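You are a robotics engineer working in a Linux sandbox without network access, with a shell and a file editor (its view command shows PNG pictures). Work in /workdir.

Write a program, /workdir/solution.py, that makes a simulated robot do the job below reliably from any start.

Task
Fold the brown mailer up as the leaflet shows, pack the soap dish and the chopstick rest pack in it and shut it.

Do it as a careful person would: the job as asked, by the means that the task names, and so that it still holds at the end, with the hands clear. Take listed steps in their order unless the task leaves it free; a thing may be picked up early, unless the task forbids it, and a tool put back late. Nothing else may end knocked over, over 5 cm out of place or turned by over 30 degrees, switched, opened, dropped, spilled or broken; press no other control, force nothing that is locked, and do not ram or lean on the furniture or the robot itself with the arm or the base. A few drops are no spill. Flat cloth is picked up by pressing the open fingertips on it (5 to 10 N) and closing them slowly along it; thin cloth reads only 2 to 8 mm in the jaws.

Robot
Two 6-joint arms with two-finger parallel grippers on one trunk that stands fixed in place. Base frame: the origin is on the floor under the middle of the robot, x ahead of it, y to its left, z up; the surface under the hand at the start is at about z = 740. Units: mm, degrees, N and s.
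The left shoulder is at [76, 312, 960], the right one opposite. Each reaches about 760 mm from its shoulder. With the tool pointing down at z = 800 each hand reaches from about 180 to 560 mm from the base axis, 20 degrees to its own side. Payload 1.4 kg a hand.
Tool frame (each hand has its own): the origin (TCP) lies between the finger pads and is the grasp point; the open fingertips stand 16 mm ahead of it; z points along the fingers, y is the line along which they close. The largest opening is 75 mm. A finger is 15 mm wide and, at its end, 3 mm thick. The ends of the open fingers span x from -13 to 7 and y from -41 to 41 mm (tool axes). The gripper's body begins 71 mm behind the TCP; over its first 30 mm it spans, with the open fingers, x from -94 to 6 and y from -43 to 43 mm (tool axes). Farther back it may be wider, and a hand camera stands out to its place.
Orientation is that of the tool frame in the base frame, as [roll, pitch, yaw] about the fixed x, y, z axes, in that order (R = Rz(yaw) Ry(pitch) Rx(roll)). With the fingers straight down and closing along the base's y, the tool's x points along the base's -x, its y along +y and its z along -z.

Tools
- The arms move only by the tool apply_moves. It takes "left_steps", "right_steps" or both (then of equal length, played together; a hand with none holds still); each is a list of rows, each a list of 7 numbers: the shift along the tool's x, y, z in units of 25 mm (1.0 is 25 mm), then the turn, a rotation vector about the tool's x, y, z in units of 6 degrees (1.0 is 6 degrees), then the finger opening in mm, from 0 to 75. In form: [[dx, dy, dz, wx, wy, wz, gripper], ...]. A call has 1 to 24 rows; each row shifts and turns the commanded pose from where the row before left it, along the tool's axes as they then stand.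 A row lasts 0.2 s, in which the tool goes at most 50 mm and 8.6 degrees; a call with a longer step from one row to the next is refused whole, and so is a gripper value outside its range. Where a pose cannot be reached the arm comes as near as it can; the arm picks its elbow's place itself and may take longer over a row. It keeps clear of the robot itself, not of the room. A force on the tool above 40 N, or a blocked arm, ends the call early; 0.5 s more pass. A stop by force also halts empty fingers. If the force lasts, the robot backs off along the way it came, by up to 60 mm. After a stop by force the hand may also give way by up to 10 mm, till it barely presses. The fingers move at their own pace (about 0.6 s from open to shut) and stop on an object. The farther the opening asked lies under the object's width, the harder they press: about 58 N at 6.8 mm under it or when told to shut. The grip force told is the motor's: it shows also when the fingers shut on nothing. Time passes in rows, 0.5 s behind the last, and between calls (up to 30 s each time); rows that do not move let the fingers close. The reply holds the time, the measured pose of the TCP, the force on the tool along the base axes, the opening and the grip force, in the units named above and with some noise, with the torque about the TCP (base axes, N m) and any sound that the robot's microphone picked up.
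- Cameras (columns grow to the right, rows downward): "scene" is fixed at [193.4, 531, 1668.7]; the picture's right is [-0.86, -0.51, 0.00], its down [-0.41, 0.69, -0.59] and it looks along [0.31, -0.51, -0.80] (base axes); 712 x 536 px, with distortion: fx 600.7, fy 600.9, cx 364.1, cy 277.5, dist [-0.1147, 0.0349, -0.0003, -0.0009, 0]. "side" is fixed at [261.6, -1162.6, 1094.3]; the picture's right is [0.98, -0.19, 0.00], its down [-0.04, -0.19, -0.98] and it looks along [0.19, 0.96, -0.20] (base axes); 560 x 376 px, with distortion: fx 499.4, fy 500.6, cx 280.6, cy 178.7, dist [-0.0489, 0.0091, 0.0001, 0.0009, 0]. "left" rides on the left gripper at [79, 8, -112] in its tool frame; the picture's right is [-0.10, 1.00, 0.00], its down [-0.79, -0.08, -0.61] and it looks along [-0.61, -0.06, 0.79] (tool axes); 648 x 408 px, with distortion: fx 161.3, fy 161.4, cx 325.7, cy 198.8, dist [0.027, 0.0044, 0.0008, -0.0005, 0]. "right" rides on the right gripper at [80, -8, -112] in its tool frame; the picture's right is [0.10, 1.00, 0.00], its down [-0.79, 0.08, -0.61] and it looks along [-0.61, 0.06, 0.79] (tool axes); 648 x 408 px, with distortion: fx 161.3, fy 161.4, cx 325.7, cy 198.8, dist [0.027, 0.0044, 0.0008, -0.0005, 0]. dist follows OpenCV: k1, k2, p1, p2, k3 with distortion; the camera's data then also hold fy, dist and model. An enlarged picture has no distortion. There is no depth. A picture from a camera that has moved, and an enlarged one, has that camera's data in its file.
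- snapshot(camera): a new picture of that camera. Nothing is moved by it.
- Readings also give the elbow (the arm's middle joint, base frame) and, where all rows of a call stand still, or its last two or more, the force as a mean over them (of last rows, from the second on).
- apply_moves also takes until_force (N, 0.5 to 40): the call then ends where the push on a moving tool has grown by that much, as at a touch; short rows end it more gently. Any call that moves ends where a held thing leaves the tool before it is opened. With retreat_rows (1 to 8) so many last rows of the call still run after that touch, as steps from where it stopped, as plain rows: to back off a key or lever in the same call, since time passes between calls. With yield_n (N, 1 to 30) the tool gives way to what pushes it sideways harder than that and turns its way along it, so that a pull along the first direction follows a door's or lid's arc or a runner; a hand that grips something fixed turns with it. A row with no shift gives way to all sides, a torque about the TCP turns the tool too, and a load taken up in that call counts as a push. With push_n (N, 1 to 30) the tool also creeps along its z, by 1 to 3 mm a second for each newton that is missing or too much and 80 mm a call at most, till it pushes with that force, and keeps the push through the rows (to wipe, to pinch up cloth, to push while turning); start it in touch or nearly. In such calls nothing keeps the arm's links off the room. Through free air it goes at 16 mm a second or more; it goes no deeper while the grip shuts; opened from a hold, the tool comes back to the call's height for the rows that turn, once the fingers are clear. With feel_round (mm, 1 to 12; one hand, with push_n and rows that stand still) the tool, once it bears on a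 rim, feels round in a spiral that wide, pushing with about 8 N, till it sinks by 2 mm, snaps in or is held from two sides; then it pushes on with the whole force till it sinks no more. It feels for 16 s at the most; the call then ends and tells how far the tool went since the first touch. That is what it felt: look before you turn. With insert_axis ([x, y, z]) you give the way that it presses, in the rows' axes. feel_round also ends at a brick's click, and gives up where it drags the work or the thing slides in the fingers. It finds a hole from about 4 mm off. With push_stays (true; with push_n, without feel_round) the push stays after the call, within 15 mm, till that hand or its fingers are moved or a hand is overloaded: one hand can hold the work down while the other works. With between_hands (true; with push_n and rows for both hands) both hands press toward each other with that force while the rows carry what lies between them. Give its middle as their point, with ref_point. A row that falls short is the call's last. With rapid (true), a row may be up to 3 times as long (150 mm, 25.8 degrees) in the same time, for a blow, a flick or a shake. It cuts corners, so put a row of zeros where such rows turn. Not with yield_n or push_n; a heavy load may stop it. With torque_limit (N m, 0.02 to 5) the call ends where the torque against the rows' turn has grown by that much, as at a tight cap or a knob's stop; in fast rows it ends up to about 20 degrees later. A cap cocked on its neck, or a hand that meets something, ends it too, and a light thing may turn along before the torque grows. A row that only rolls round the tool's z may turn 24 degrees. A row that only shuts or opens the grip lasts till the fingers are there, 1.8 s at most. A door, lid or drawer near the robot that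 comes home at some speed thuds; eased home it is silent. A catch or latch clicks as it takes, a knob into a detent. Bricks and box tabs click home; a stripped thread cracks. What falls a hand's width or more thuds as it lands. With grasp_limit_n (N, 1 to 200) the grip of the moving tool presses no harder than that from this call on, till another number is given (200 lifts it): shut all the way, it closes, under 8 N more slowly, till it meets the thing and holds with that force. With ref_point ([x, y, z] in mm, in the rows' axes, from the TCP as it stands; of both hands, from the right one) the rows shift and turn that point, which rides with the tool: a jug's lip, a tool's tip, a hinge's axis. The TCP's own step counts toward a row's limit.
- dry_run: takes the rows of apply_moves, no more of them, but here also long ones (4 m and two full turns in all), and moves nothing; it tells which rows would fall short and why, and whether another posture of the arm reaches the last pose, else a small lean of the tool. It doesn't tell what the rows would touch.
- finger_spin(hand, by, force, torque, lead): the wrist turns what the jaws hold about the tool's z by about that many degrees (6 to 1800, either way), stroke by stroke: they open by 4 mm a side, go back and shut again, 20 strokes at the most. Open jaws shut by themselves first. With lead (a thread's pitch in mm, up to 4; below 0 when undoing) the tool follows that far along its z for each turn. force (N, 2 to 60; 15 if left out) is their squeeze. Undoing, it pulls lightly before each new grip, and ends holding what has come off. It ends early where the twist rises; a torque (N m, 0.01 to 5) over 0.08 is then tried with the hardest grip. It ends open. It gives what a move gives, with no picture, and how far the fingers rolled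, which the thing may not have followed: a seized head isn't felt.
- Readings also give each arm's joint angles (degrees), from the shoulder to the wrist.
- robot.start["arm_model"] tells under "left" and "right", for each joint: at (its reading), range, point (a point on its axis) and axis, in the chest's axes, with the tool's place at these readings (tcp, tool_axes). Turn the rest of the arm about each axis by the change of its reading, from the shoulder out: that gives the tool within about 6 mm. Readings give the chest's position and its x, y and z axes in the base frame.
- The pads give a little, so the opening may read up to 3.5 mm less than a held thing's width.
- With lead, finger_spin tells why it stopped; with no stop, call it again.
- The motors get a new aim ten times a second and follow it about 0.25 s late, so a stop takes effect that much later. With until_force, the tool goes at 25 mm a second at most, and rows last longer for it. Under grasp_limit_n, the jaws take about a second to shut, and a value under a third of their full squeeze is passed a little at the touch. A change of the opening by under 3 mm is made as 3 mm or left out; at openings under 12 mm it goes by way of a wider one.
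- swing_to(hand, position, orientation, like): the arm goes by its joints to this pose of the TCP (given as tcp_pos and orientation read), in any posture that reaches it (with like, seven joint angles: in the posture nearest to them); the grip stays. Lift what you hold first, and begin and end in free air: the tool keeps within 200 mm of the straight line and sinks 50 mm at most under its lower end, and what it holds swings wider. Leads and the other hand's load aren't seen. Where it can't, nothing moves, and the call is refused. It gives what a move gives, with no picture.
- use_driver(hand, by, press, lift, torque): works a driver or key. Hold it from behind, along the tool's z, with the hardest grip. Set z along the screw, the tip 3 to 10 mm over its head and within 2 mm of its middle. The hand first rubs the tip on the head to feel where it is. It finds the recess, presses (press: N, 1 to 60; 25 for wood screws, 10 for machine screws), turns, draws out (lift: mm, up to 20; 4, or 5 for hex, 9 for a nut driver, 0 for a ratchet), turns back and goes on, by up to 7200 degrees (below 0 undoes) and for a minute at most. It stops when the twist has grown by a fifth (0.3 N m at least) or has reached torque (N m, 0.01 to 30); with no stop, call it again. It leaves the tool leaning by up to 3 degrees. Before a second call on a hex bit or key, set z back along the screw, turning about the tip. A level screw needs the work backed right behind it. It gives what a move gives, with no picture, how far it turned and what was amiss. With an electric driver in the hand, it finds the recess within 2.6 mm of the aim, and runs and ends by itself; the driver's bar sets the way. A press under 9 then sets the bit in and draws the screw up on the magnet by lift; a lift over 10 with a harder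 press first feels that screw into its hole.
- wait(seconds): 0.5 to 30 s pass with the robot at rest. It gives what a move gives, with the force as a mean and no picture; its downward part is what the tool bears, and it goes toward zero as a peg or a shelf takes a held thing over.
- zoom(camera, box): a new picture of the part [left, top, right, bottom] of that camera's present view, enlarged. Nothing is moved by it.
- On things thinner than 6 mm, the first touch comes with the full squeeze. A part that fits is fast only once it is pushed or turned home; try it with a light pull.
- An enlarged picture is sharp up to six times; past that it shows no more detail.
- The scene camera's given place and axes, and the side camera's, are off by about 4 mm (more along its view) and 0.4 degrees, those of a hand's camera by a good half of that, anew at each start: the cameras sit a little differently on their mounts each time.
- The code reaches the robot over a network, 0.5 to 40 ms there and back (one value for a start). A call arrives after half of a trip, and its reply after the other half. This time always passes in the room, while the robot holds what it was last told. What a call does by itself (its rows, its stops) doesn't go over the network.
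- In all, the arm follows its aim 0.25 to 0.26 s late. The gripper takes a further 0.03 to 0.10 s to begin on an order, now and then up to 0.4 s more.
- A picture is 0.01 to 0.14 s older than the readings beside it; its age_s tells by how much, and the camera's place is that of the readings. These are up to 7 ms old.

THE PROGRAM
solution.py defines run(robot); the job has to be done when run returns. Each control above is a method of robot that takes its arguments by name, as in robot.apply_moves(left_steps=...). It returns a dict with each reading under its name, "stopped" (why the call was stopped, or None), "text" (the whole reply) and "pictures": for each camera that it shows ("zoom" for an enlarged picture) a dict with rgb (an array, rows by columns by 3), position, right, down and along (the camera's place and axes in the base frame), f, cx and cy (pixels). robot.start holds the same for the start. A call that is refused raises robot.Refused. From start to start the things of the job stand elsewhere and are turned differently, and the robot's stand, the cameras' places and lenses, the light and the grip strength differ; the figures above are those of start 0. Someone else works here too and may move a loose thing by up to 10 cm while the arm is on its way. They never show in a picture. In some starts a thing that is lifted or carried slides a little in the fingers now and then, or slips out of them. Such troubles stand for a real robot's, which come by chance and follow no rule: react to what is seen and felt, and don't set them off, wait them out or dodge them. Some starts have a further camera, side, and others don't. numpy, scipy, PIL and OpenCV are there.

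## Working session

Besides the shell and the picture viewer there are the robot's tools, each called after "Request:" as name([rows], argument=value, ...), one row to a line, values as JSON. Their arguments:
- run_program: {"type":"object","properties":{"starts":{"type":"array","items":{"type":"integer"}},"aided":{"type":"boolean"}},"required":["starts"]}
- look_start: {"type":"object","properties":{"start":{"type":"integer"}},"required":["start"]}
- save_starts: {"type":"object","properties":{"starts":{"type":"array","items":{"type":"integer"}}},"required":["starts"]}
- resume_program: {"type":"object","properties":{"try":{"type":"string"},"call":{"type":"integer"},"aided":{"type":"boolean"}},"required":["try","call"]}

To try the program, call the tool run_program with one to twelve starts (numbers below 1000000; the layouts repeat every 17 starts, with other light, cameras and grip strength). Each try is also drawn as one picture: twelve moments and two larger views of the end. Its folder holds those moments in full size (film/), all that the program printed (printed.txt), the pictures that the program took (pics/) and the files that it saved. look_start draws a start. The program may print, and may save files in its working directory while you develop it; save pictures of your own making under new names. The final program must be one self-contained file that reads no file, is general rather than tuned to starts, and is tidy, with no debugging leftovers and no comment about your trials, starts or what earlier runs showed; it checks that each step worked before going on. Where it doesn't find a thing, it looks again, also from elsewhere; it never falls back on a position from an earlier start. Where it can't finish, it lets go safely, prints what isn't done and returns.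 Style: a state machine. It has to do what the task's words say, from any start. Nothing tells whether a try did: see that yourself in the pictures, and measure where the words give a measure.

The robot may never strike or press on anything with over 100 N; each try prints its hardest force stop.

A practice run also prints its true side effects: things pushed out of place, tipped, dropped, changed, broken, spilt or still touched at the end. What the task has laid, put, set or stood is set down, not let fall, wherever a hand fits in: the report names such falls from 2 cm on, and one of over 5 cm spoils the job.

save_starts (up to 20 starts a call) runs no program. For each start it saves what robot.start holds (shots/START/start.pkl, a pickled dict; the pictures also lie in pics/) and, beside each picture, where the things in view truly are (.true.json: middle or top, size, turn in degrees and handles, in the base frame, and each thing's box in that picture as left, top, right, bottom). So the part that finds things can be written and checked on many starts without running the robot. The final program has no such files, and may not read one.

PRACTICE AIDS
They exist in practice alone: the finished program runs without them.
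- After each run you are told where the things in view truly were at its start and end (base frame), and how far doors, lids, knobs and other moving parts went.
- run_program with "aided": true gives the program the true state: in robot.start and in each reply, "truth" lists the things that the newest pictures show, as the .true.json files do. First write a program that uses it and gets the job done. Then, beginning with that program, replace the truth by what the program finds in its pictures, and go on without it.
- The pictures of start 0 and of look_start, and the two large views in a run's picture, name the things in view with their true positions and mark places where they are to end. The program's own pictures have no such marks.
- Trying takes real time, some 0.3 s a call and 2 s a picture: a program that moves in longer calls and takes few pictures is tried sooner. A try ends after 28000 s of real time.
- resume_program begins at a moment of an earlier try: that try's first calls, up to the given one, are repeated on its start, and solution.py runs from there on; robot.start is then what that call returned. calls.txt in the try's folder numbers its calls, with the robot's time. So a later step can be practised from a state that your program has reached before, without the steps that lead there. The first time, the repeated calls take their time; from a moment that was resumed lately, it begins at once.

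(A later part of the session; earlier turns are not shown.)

Request:
run_program(starts=[3,14,15,2,9], aided=true)

```text
start 3: the program ran to its end; ended at 1315 s after 979 calls; force stops 0; side effects: none; picture: runs/067_start3/film.png
truly, at the start (base frame, mm): brown mailer middle [331.0, 100.0, 741.0], turned -117.0 degrees; soap dish middle [352.0, 438.0, 749.0], turned -134.0 degrees; brown mailer inside top [335.0, 99.0, 743.0], turned -117.0 degrees; chopstick rest pack middle [265.0, -170.0, 748.0], turned -35.0 degrees; brown mailer right outer wall middle [272.0, -14.0, 741.0], turned to -0.0 degrees (shut 90.0, open 0.0); brown mailer right wall top middle [257.0, -43.0, 741.0], turned to 0.0 degrees (shut 90.0, open 0.0); brown mailer left front ear middle [310.0, 247.0, 741.0], turned to -0.0 degrees (shut 90.0, open 0.0); brown mailer right inner wall middle [242.0, -72.0, 741.0], turned to 0.0 degrees (shut 90.0, open 0.0); brown mailer right front ear middle [199.0, 33.0, 741.0], turned to -0.0 degrees (shut 90.0, open 0.0); brown mailer right back ear middle [352.0, -46.0, 741.0], turned to 0.0 degrees (shut 90.0, open 0.0); brown mailer left outer wall middle [391.0, 214.0, 741.0], turned to -0.0 degrees (shut 90.0, open 0.0); brown mailer left wall top middle [406.0, 244.0, 741.0], turned to 0.0 degrees (shut 90.0, open 0.0); brown mailer left inner wall middle [421.0, 273.0, 741.0], turned to 0.0 degrees (shut 90.0, open 0.0); brown mailer front wall middle [254.0, 141.0, 741.0], turned to 0.0 degrees (shut 90.0, open 0.0); brown mailer back wall middle [409.0, 60.0, 741.0], turned to -0.0 degrees (shut 90.0, open 0.0); brown mailer right lid wing middle [436.0, -77.0, 741.0], turned to 0.0 degrees (shut 90.0, open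 0.0)
truly, at the end (base frame, mm): brown mailer middle [425.0, -17.0, 741.0], turned -94.0 degrees; soap dish middle [352.0, 438.0, 749.0], turned -134.0 degrees; brown mailer inside top [429.0, -17.0, 743.0], turned -94.0 degrees; chopstick rest pack middle [423.0, -48.0, 751.0], turned -5.0 degrees; brown mailer left lid wing middle [511.0, 87.0, 854.0], turned to -0.1 degrees (shut 90.0, open 0.0); brown mailer lid middle [503.0, -22.0, 854.0], turned to -21.3 degrees (shut 90.0, open 0.0); brown mailer left wall top middle [432.0, 78.0, 802.0], turned to 90.3 degrees (shut 90.0, open 0.0); brown mailer tuck flap middle [522.0, -24.0, 932.0], turned to 26.0 degrees (shut 90.0, open 0.0); brown mailer left back ear middle [464.0, 76.0, 770.0], turned to 89.9 degrees (shut 90.0, open 0.0); brown mailer left inner wall middle [432.0, 74.0, 772.0], turned to 89.0 degrees (shut 90.0, open 0.0); brown mailer left outer wall middle [432.0, 82.0, 772.0], turned to 89.6 degrees (shut 90.0, open 0.0); brown mailer back wall middle [483.0, -21.0, 772.0], turned to 89.8 degrees (shut 90.0, open 0.0); brown mailer left front ear middle [400.0, 80.0, 770.0], turned to 90.0 degrees (shut 90.0, open 0.0); brown mailer front wall middle [368.0, -13.0, 771.0], turned to 89.4 degrees (shut 90.0, open 0.0); brown mailer right wall top middle [419.0, -112.0, 802.0], turned to 89.8 degrees (shut 90.0, open 0.0); brown mailer right lid wing middle [496.0, -131.0, 854.0], turned to -0.1 degrees (shut 90.0, open 0.0)
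truly, parts that move: brown mailer right outer wall turns from 90 (shut) to 0 (open) degrees: -0 at the start, -6.3 to 90.6 on the way, 89.5 at the end; brown mailer right wall top turns from 90 (shut) to 0 (open) degrees: 0 at the start, -6.6 to 96.8 on the way, 89.8 at the end; brown mailer left front ear turns from 90 (shut) to 0 (open) degrees: -0 at the start, -12.1 to 171.6 on the way, 90 at the end; brown mailer right inner wall turns from 90 (shut) to 0 (open) degrees: 0 at the start, -6.8 to 111.4 on the way, 89.5 at the end; brown mailer right front ear turns from 90 (shut) to 0 (open) degrees: -0 at the start, -12.1 to 172 on the way, 89.6 at the end; brown mailer right back ear turns from 90 (shut) to 0 (open) degrees: 0 at the start, -69.2 to 160.5 on the way, 89.6 at the end; brown mailer left outer wall turns from 90 (shut) to 0 (open) degrees: -0 at the start, -1.4 to 90.6 on the way, 89.6 at the end; brown mailer left wall top turns from 90 (shut) to 0 (open) degrees: 0 at the start, -0.2 to 98.2 on the way, 90.3 at the end
real 1693 ==recover 979

start 14: the program ran to its end; ended at 1228 s after 933 calls; force stops 1, the hardest at 40 N; side effects: none; picture: runs/067_start14/film.png
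truly, at the start (base frame, mm): brown mailer middle [383.0, 3.0, 741.0], turned -116.0 degrees; soap dish middle [619.0, 224.0, 749.0], turned -59.0 degrees; brown mailer inside top [387.0, 1.0, 743.0], turned -116.0 degrees; chopstick rest pack middle [557.0, -310.0, 748.0], turned -20.0 degrees; brown mailer left front ear middle [358.0, 149.0, 741.0], turned to -0.0 degrees (shut 90.0, open 0.0); brown mailer right inner wall middle [298.0, -172.0, 741.0], turned to 0.0 degrees (shut 90.0, open 0.0); brown mailer left inner wall middle [468.0, 178.0, 741.0], turned to 0.0 degrees (shut 90.0, open 0.0); brown mailer right wall top middle [312.0, -143.0, 741.0], turned to 0.0 degrees (shut 90.0, open 0.0); brown mailer left wall top middle [454.0, 148.0, 741.0], turned to 0.0 degrees (shut 90.0, open 0.0); brown mailer left outer wall middle [439.0, 118.0, 741.0], turned to -0.0 degrees (shut 90.0, open 0.0); brown mailer right back ear middle [408.0, -143.0, 741.0], turned to 0.0 degrees (shut 90.0, open 0.0); brown mailer right outer wall middle [327.0, -113.0, 741.0], turned to -0.0 degrees (shut 90.0, open 0.0)
truly, at the end (base frame, mm): brown mailer middle [457.0, 37.0, 741.0], turned -89.0 degrees; soap dish middle [390.0, 469.0, 749.0], turned 1.0 degrees; brown mailer inside top [461.0, 37.0, 743.0], turned -89.0 degrees; chopstick rest pack middle [409.0, -455.0, 748.0], turned 2.0 degrees; brown mailer right inner wall middle [459.0, -55.0, 772.0], turned to 86.6 degrees (shut 90.0, open 0.0); brown mailer right outer wall middle [459.0, -62.0, 772.0], turned to 89.6 degrees (shut 90.0, open 0.0); brown mailer right wall top middle [459.0, -59.0, 801.0], turned to 92.7 degrees (shut 90.0, open 0.0); brown mailer front wall middle [399.0, 35.0, 771.0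], turned to 89.6 degrees (shut 90.0, open 0.0); brown mailer left wall top middle [455.0, 132.0, 802.0], turned to 83.9 degrees (shut 90.0, open 0.0); brown mailer right back ear middle [491.0, -58.0, 770.0], turned to 89.6 degrees (shut 90.0, open 0.0); brown mailer left front ear middle [423.0, 131.0, 770.0], turned to 89.5 degrees (shut 90.0, open 0.0); brown mailer left inner wall middle [455.0, 128.0, 773.0], turned to 95.4 degrees (shut 90.0, open 0.0); brown mailer left outer wall middle [455.0, 135.0, 772.0], turned to 89.6 degrees (shut 90.0, open 0.0); brown mailer back wall middle [515.0, 38.0, 772.0], turned to 89.6 degrees (shut 90.0, open 0.0); brown mailer left back ear middle [487.0, 132.0, 770.0], turned to 89.5 degrees (shut 90.0, open 0.0); brown mailer left lid wing middle [532.0, 147.0, 855.0], turned to -0.1 degrees (shut 90.0, open 0.0)
truly, parts that move: brown mailer left front ear turns from 90 (shut) to 0 (open) degrees: -0 at the start, -32.1 to 170.1 on the way, 89.5 at the end; brown mailer right inner wall turns from 90 (shut) to 0 (open) degrees: 0 at the start, 0 to 109.9 on the way, 86.6 at the end; brown mailer left inner wall turns from 90 (shut) to 0 (open) degrees: 0 at the start, 0 to 110.7 on the way, 95.4 at the end; brown mailer right wall top turns from 90 (shut) to 0 (open) degrees: 0 at the start, 0 to 98 on the way, 92.7 at the end; brown mailer left wall top turns from 90 (shut) to 0 (open) degrees: 0 at the start, 0 to 98.7 on the way, 83.9 at the end; brown mailer left outer wall turns from 90 (shut) to 0 (open) degrees: -0 at the start, -0.1 to 90.6 on the way, 89.6 at the end; brown mailer right back ear turns from 90 (shut) to 0 (open) degrees: 0 at the start, -62 to 165.2 on the way, 89.6 at the end; brown mailer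 right outer wall turns from 90 (shut) to 0 (open) degrees: -0 at the start, -0 to 90.7 on the way, 89.6 at the end
real 1589 [933] q.60.50 box 457,37,-89  BAD front:94/90 beL:223/90 feL:178/90 kneeL:186/179 pose[437.8  30.4]-

start 15: the program ran to its end; ended at 931 s after 772 calls; force stops 0; side effects: none; picture: runs/067_start15/film.png
truly, at the start (base frame, mm): brown mailer middle [308.0, -14.0, 741.0], turned -83.0 degrees; soap dish middle [432.0, 314.0, 749.0], turned 18.0 degrees; brown mailer inside top [312.0, -13.0, 743.0], turned -83.0 degrees; chopstick rest pack middle [316.0, -324.0, 748.0], turned 71.0 degrees; brown mailer right outer wall middle [323.0, -141.0, 741.0], turned to -0.0 degrees (shut 90.0, open 0.0); brown mailer left outer wall middle [292.0, 114.0, 741.0], turned to -0.0 degrees (shut 90.0, open 0.0); brown mailer right wall top middle [328.0, -174.0, 741.0], turned to 0.0 degrees (shut 90.0, open 0.0); brown mailer left front ear middle [208.0, 95.0, 741.0], turned to -0.0 degrees (shut 90.0, open 0.0); brown mailer right front ear middle [237.0, -144.0, 741.0], turned to -0.0 degrees (shut 90.0, open 0.0); brown mailer left wall top middle [288.0, 147.0, 741.0], turned to 0.0 degrees (shut 90.0, open 0.0); brown mailer right inner wall middle [332.0, -207.0, 741.0], turned to 0.0 degrees (shut 90.0, open 0.0); brown mailer left inner wall middle [284.0, 179.0, 741.0], turned to 0.0 degrees (shut 90.0, open 0.0); brown mailer right back ear middle [408.0, -123.0, 741.0], turned to 0.0 degrees (shut 90.0, open 0.0); brown mailer front wall middle [221.0, -24.0, 741.0], turned to 0.0 degrees (shut 90.0, open 0.0); brown mailer left back ear middle [379.0, 116.0, 741.0], turned to 0.0 degrees (shut 90.0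, open 0.0); brown mailer back wall middle [395.0, -3.0, 741.0], turned to -0.0 degrees (shut 90.0, open 0.0)
truly, at the end (base frame, mm): brown mailer middle [425.0, -7.0, 741.0], turned -88.0 degrees; soap dish middle [426.0, 25.0, 752.0], turned 3.0 degrees; brown mailer inside top [429.0, -7.0, 743.0], turned -88.0 degrees; chopstick rest pack middle [438.0, -39.0, 751.0], turned 0.0 degrees; brown mailer left wall top middle [422.0, 88.0, 801.0], turned to 92.8 degrees (shut 90.0, open 0.0); brown mailer left front ear middle [390.0, 87.0, 771.0], turned to 89.6 degrees (shut 90.0, open 0.0); brown mailer right wall top middle [429.0, -102.0, 802.0], turned to 84.2 degrees (shut 90.0, open 0.0); brown mailer left outer wall middle [422.0, 92.0, 772.0], turned to 89.6 degrees (shut 90.0, open 0.0); brown mailer right front ear middle [396.0, -103.0, 771.0], turned to 89.5 degrees (shut 90.0, open 0.0); brown mailer left inner wall middle [422.0, 84.0, 772.0], turned to 86.5 degrees (shut 90.0, open 0.0); brown mailer left lid wing middle [423.0, 78.0, 777.0], turned to 94.5 degrees (shut 90.0, open 0.0); brown mailer right outer wall middle [429.0, -105.0, 772.0], turned to 89.6 degrees (shut 90.0, open 0.0); brown mailer left back ear middle [453.0, 89.0, 770.0], turned to 89.6 degrees (shut 90.0, open 0.0); brown mailer right inner wall middle [429.0, -98.0, 773.0], turned to 95.1 degrees (shut 90.0, open 0.0); brown mailer right lid wing middle [429.0, -93.0, 777.0], turned to 92.8 degrees (shut 90.0, open 0.0); brown mailer right back ear middle [460.0, -101.0, 770.0], turned to 89.5 degrees (shut 90.0, open 0.0)
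truly, parts that move: brown mailer right outer wall turns from 90 (shut) to 0 (open) degrees: -0 at the start, -0 to 90.6 on the way, 89.6 at the end; brown mailer left outer wall turns from 90 (shut) to 0 (open) degrees: -0 at the start, -0 to 90.6 on the way, 89.6 at the end; brown mailer right wall top turns from 90 (shut) to 0 (open) degrees: 0 at the start, 0 to 97.9 on the way, 84.2 at the end; brown mailer left front ear turns from 90 (shut) to 0 (open) degrees: -0 at the start, -35.2 to 169.9 on the way, 89.6 at the end; brown mailer right front ear turns from 90 (shut) to 0 (open) degrees: -0 at the start, -35.2 to 171.9 on the way, 89.5 at the end; brown mailer left wall top turns from 90 (shut) to 0 (open) degrees: 0 at the start, 0 to 98.8 on the way, 92.8 at the end; brown mailer right inner wall turns from 90 (shut) to 0 (open) degrees: 0 at the start, 0 to 111.2 on the way, 95.1 at the end; brown mailer left inner wall turns from 90 (shut) to 0 (open) degrees: 0 at the start, 0 to 111.3 on the way, 86.5 at the end
real 1233 ==None 772

start 2: the program ran to its end; ended at 137 s after 157 calls; force stops 0; side effects: none; picture: runs/067_start2/film.png
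truly, at the start (base frame, mm): brown mailer middle [379.0, 149.0, 741.0], turned 112.0 degrees; soap dish middle [340.0, 439.0, 749.0], turned 82.0 degrees; brown mailer inside top [376.0, 147.0, 743.0], turned 112.0 degrees; chopstick rest pack middle [334.0, -142.0, 748.0], turned -159.0 degrees; brown mailer left lid wing middle [258.0, -17.0, 741.0], turned to 0.0 degrees (shut 90.0, open 0.0); brown mailer left back ear middle [344.0, 5.0, 741.0], turned to 0.0 degrees (shut 90.0, open 0.0); brown mailer lid middle [218.0, 85.0, 741.0], turned to -0.0 degrees (shut 90.0, open 0.0); brown mailer back wall middle [298.0, 116.0, 741.0], turned to -0.0 degrees (shut 90.0, open 0.0); brown mailer tuck flap middle [142.0, 54.0, 741.0], turned to -0.0 degrees (shut 90.0, open 0.0); brown mailer right inner wall middle [307.0, 330.0, 741.0], turned to 0.0 degrees (shut 90.0, open 0.0); brown mailer right wall top middle [319.0, 299.0, 741.0], turned to 0.0 degrees (shut 90.0, open 0.0); brown mailer left outer wall middle [427.0, 29.0, 741.0], turned to -0.0 degrees (shut 90.0, open 0.0); brown mailer right outer wall middle [332.0, 268.0, 741.0], turned to -0.0 degrees (shut 90.0, open 0.0); brown mailer left wall top middle [439.0, -2.0, 741.0], turned to 0.0 degrees (shut 90.0, open 0.0); brown mailer right front ear middle [415.0, 292.0, 741.0], turned to -0.0 degrees (shut 90.0, open 0.0); brown mailer left inner wall middle [451.0, -32.0, 741.0], turned to 0.0 degrees (shut 90.0, open 0.0)
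truly, at the end (base frame, mm): brown mailer middle [362.0, 93.0, 741.0], turned 123.0 degrees; soap dish middle [340.0, 439.0, 749.0], turned 82.0 degrees; brown mailer inside top [359.0, 91.0, 743.0], turned 123.0 degrees; chopstick rest pack middle [371.0, -466.0, 748.0], turned 179.0 degrees; brown mailer right front ear middle [369.0, 241.0, 742.0], turned to 0.0 degrees (shut 90.0, open 0.0); brown mailer left lid wing middle [275.0, -93.0, 742.0], turned to 0.0 degrees (shut 90.0, open 0.0); brown mailer lid middle [216.0, -1.0, 742.0], turned to -0.0 degrees (shut 90.0, open 0.0); brown mailer front wall middle [435.0, 140.0, 742.0], turned to 0.0 degrees (shut 90.0, open 0.0); brown mailer right outer wall middle [292.0, 201.0, 742.0], turned to 0.0 degrees (shut 90.0, open 0.0); brown mailer tuck flap middle [147.0, -46.0, 742.0], turned to 0.0 degrees (shut 90.0, open 0.0); brown mailer right wall top middle [274.0, 229.0, 742.0], turned to 0.0 degrees (shut 90.0, open 0.0); brown mailer left back ear middle [355.0, -55.0, 742.0], turned to 0.0 degrees (shut 90.0, open 0.0); brown mailer right inner wall middle [257.0, 256.0, 742.0], turned to 0.0 degrees (shut 90.0, open 0.0); brown mailer back wall middle [288.0, 45.0, 742.0], turned to 0.0 degrees (shut 90.0, open 0.0); brown mailer right back ear middle [224.0, 147.0, 742.0], turned to 0.0 degrees (shut 90.0, open 0.0); brown mailer right lid wing middle [156.0, 90.0, 742.0], turned to 0.0 degrees (shut 90.0, open 0.0)
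truly, parts that move: brown mailer left lid wing turns from 90 (shut) to 0 (open) degrees: 0 at the start, 0 to 0 on the way, 0 at the end; brown mailer left back ear turns from 90 (shut) to 0 (open) degrees: 0 at the start, 0 to 0 on the way, 0 at the end; brown mailer lid turns from 90 (shut) to 0 (open) degrees: -0 at the start, -0 to -0 on the way, -0 at the end; brown mailer back wall turns from 90 (shut) to 0 (open) degrees: -0 at the start, -0 to -0 on the way, 0 at the end; brown mailer tuck flap turns from 90 (shut) to 0 (open) degrees: -0 at the start, -0 to -0 on the way, 0 at the end; brown mailer right inner wall turns from 90 (shut) to 0 (open) degrees: 0 at the start, 0 to 0 on the way, 0 at the end; brown mailer right wall top turns from 90 (shut) to 0 (open) degrees: 0 at the start, 0 to 0 on the way, 0 at the end; brown mailer left outer wall turns from 90 (shut) to 0 (open) degrees: -0 at the start, -0 to -0 on the way, 0 at the end
real 222 ==recover 157

start 9: the program ran to its end; ended at 944 s after 774 calls; force stops 0; side effects: none; picture: runs/067_start9/film.png
truly, at the start (base frame, mm): brown mailer middle [455.0, 39.0, 741.0], turned 38.0 degrees; soap dish middle [605.0, 314.0, 749.0], turned -15.0 degrees; brown mailer inside top [453.0, 42.0, 743.0], turned 38.0 degrees; chopstick rest pack middle [463.0, -280.0, 748.0], turned -60.0 degrees; brown mailer tuck flap middle [296.0, 240.0, 741.0], turned to -0.0 degrees (shut 90.0, open 0.0); brown mailer right lid wing middle [433.0, 244.0, 741.0], turned to 0.0 degrees (shut 90.0, open 0.0); brown mailer lid middle [348.0, 175.0, 741.0], turned to -0.0 degrees (shut 90.0, open 0.0)
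truly, at the end (base frame, mm): brown mailer middle [400.0, -9.0, 741.0], turned -91.0 degrees; soap dish middle [403.0, 27.0, 752.0], turned -1.0 degrees; brown mailer inside top [404.0, -9.0, 743.0], turned -91.0 degrees; chopstick rest pack middle [402.0, -43.0, 751.0], turned -1.0 degrees; brown mailer right wall top middle [399.0, -104.0, 802.0], turned to 83.9 degrees (shut 90.0, open 0.0); brown mailer left wall top middle [401.0, 87.0, 801.0], turned to 92.8 degrees (shut 90.0, open 0.0); brown mailer right front ear middle [367.0, -103.0, 770.0], turned to 89.5 degrees (shut 90.0, open 0.0); brown mailer left front ear middle [369.0, 87.0, 770.0], turned to 89.9 degrees (shut 90.0, open 0.0); brown mailer right outer wall middle [399.0, -107.0, 772.0], turned to 89.6 degrees (shut 90.0, open 0.0); brown mailer left outer wall middle [401.0, 90.0, 772.0], turned to 89.6 degrees (shut 90.0, open 0.0); brown mailer right inner wall middle [399.0, -100.0, 773.0], turned to 95.4 degrees (shut 90.0, open 0.0); brown mailer right lid wing middle [400.0, -94.0, 777.0], turned to 95.2 degrees (shut 90.0, open 0.0); brown mailer left inner wall middle [401.0, 83.0, 772.0], turned to 86.5 degrees (shut 90.0, open 0.0); brown mailer left lid wing middle [402.0, 76.0, 777.0], turned to 94.9 degrees (shut 90.0, open 0.0); brown mailer right back ear middle [430.0, -104.0, 770.0], turned to 89.5 degrees (shut 90.0, open 0.0); brown mailer left back ear middle [433.0, 86.0, 770.0], turned to 90.0 degrees (shut 90.0, open 0.0)
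truly, parts that move: brown mailer tuck flap turns from 90 (shut) to 0 (open) degrees: -0 at the start, -0 to 107.9 on the way, 88.2 at the end; brown mailer right lid wing turns from 90 (shut) to 0 (open) degrees: 0 at the start, -3.2 to 171.2 on the way, 95.2 at the end; brown mailer lid turns from 90 (shut) to 0 (open) degrees: -0 at the start, -47.3 to 91.3 on the way, 91.3 at the end; brown mailer left lid wing turns from 90 (shut) to 0 (open) degrees: 0 at the start, -3.2 to 170.3 on the way, 94.9 at the end; brown mailer right back ear turns from 90 (shut) to 0 (open) degrees: 0 at the start, -66 to 157.1 on the way, 89.5 at the end; brown mailer back wall turns from 90 (shut) to 0 (open) degrees: -0 at the start, -0 to 158.7 on the way, 91 at the end; brown mailer left inner wall turns from 90 (shut) to 0 (open) degrees: 0 at the start, 0 to 111 on the way, 86.5 at the end; brown mailer left front ear turns from 90 (shut) to 0 (open) degrees: -0 at the start, -41.8 to 170.5 on the way, 89.9 at the end
real 1235 ==None 774
```

```bash
cd /workdir && ./q
```

```text
## 067_start14 END roll_side 686 lid=-20 topR=93 topL=84
<clear_table 25> [68] chop [-26. -11. -1.] .57/.92 .38/.31 .37/.46 | [71] chop [-26. -11. -1.] .56/.92 .38/.32 .38/.46 | ! 87 stopped in row 7 (right hand): the held thing left the tool | TROUBLE 91 the chopstick rest pack is not in the hand clear_table:1391 transfer:1192 | <clear_table 100> [106] chop [-27. -10. -1.] .60/.93 .37/.25 .31/.19 | [109] chop [-27. -10. -1.] .60/.93 .37/.26 .31/.19 | [134] chop [-32. -8. -2.] .58/.97 .38/.25 .32/.16 | (lift_edges 190 x10) | <fold_ears 569> [603] feL:86/98 | <roll_side 636> [665] feL:181/90 kneeL:150/179 | ! 677 stopped in row 2 (right hand): the force on the tool passed its limit at 40 N | ... | [904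] beL:225/90 feL:182/90 | [933] beL:223/90 feL:178/90
## 067_start15 END None 772 lid=91 topR=84 topL=93
(lift_edges 144 x7) | <roll_side 411> [439] kneeR:147/179 | <roll_side 552> [581] kneeL:147/179 | <pack 610> [613] soap None .27/.00 .21/.00
## 067_start2 END recover 157 lid=None topR=None topL=None
<place_blank 60> TROUBLE 79 the right hand cannot reach [477. -176. 814.] place_blank:1403 slide:1227 | <place_blank 94> TROUBLE 99 the right hand cannot reach [477. -176. 814.] place_blank:1403 slide:1227 | <place_blank 114> TROUBLE 119 the right hand cannot reach [477. -176. 814.] place_blank:1403 slide:1227 | <place_blank 134> TROUBLE 139 the right hand cannot reach [477. -176. 814.] place_blank:1403 slide:1227 | <place_blank 152> TROUBLE 157 the right hand cannot reach [477. -176. 813.] place_blank:1403 slide:1227
## 067_start3 END recover 979 lid=-22 topR=90 topL=90
<clear_table 25> [58] soap [-22. 10. 2.] .75/.91 .21/.00 | (lift_edges 117 x8) | <raise_walls 233> TROUBLE 272 the mailer is not to be seen as expected raise_walls:1463 look:1859 | <recover 272> [363] outerL:-23/1 kneeR:-182/-2 | <raise_walls 416> ! 438 the left forearm leant on something, up to 4 N | ! 439 the left forearm leant on something, up to 4 N | [445] feL:-18/-1 | <square_walls 530> TROUBLE 641 the right hand cannot reach [581. -118. 785.] square_walls:1527 hold_and_push:1302 | (square_walls 530 x8) | <recover 641> [650] front:107/85 | <raise_side 795> [811] wingR:16/-0 | ... | [979] chop None .41/.35 .35/.00 .34/.55 | TROUBLE 979 the right hand cannot reach [300. -400. 930.] pack:1637 locate:1142
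## 067_start9 END None 774 lid=91 topR=84 topL=93
(lift_edges 114 x8) | <roll_side 414> [443] kneeR:148/179 | [471] kneeR:147/179 | [476] kneeR:147/179 | <pack 618> [621] soap None .30/.00 .30/.66 | [656] q.69.75 box 422,-9,-90 tilt2 lid=-24 BAD wingL:-9/-1 tuck:35/28
```

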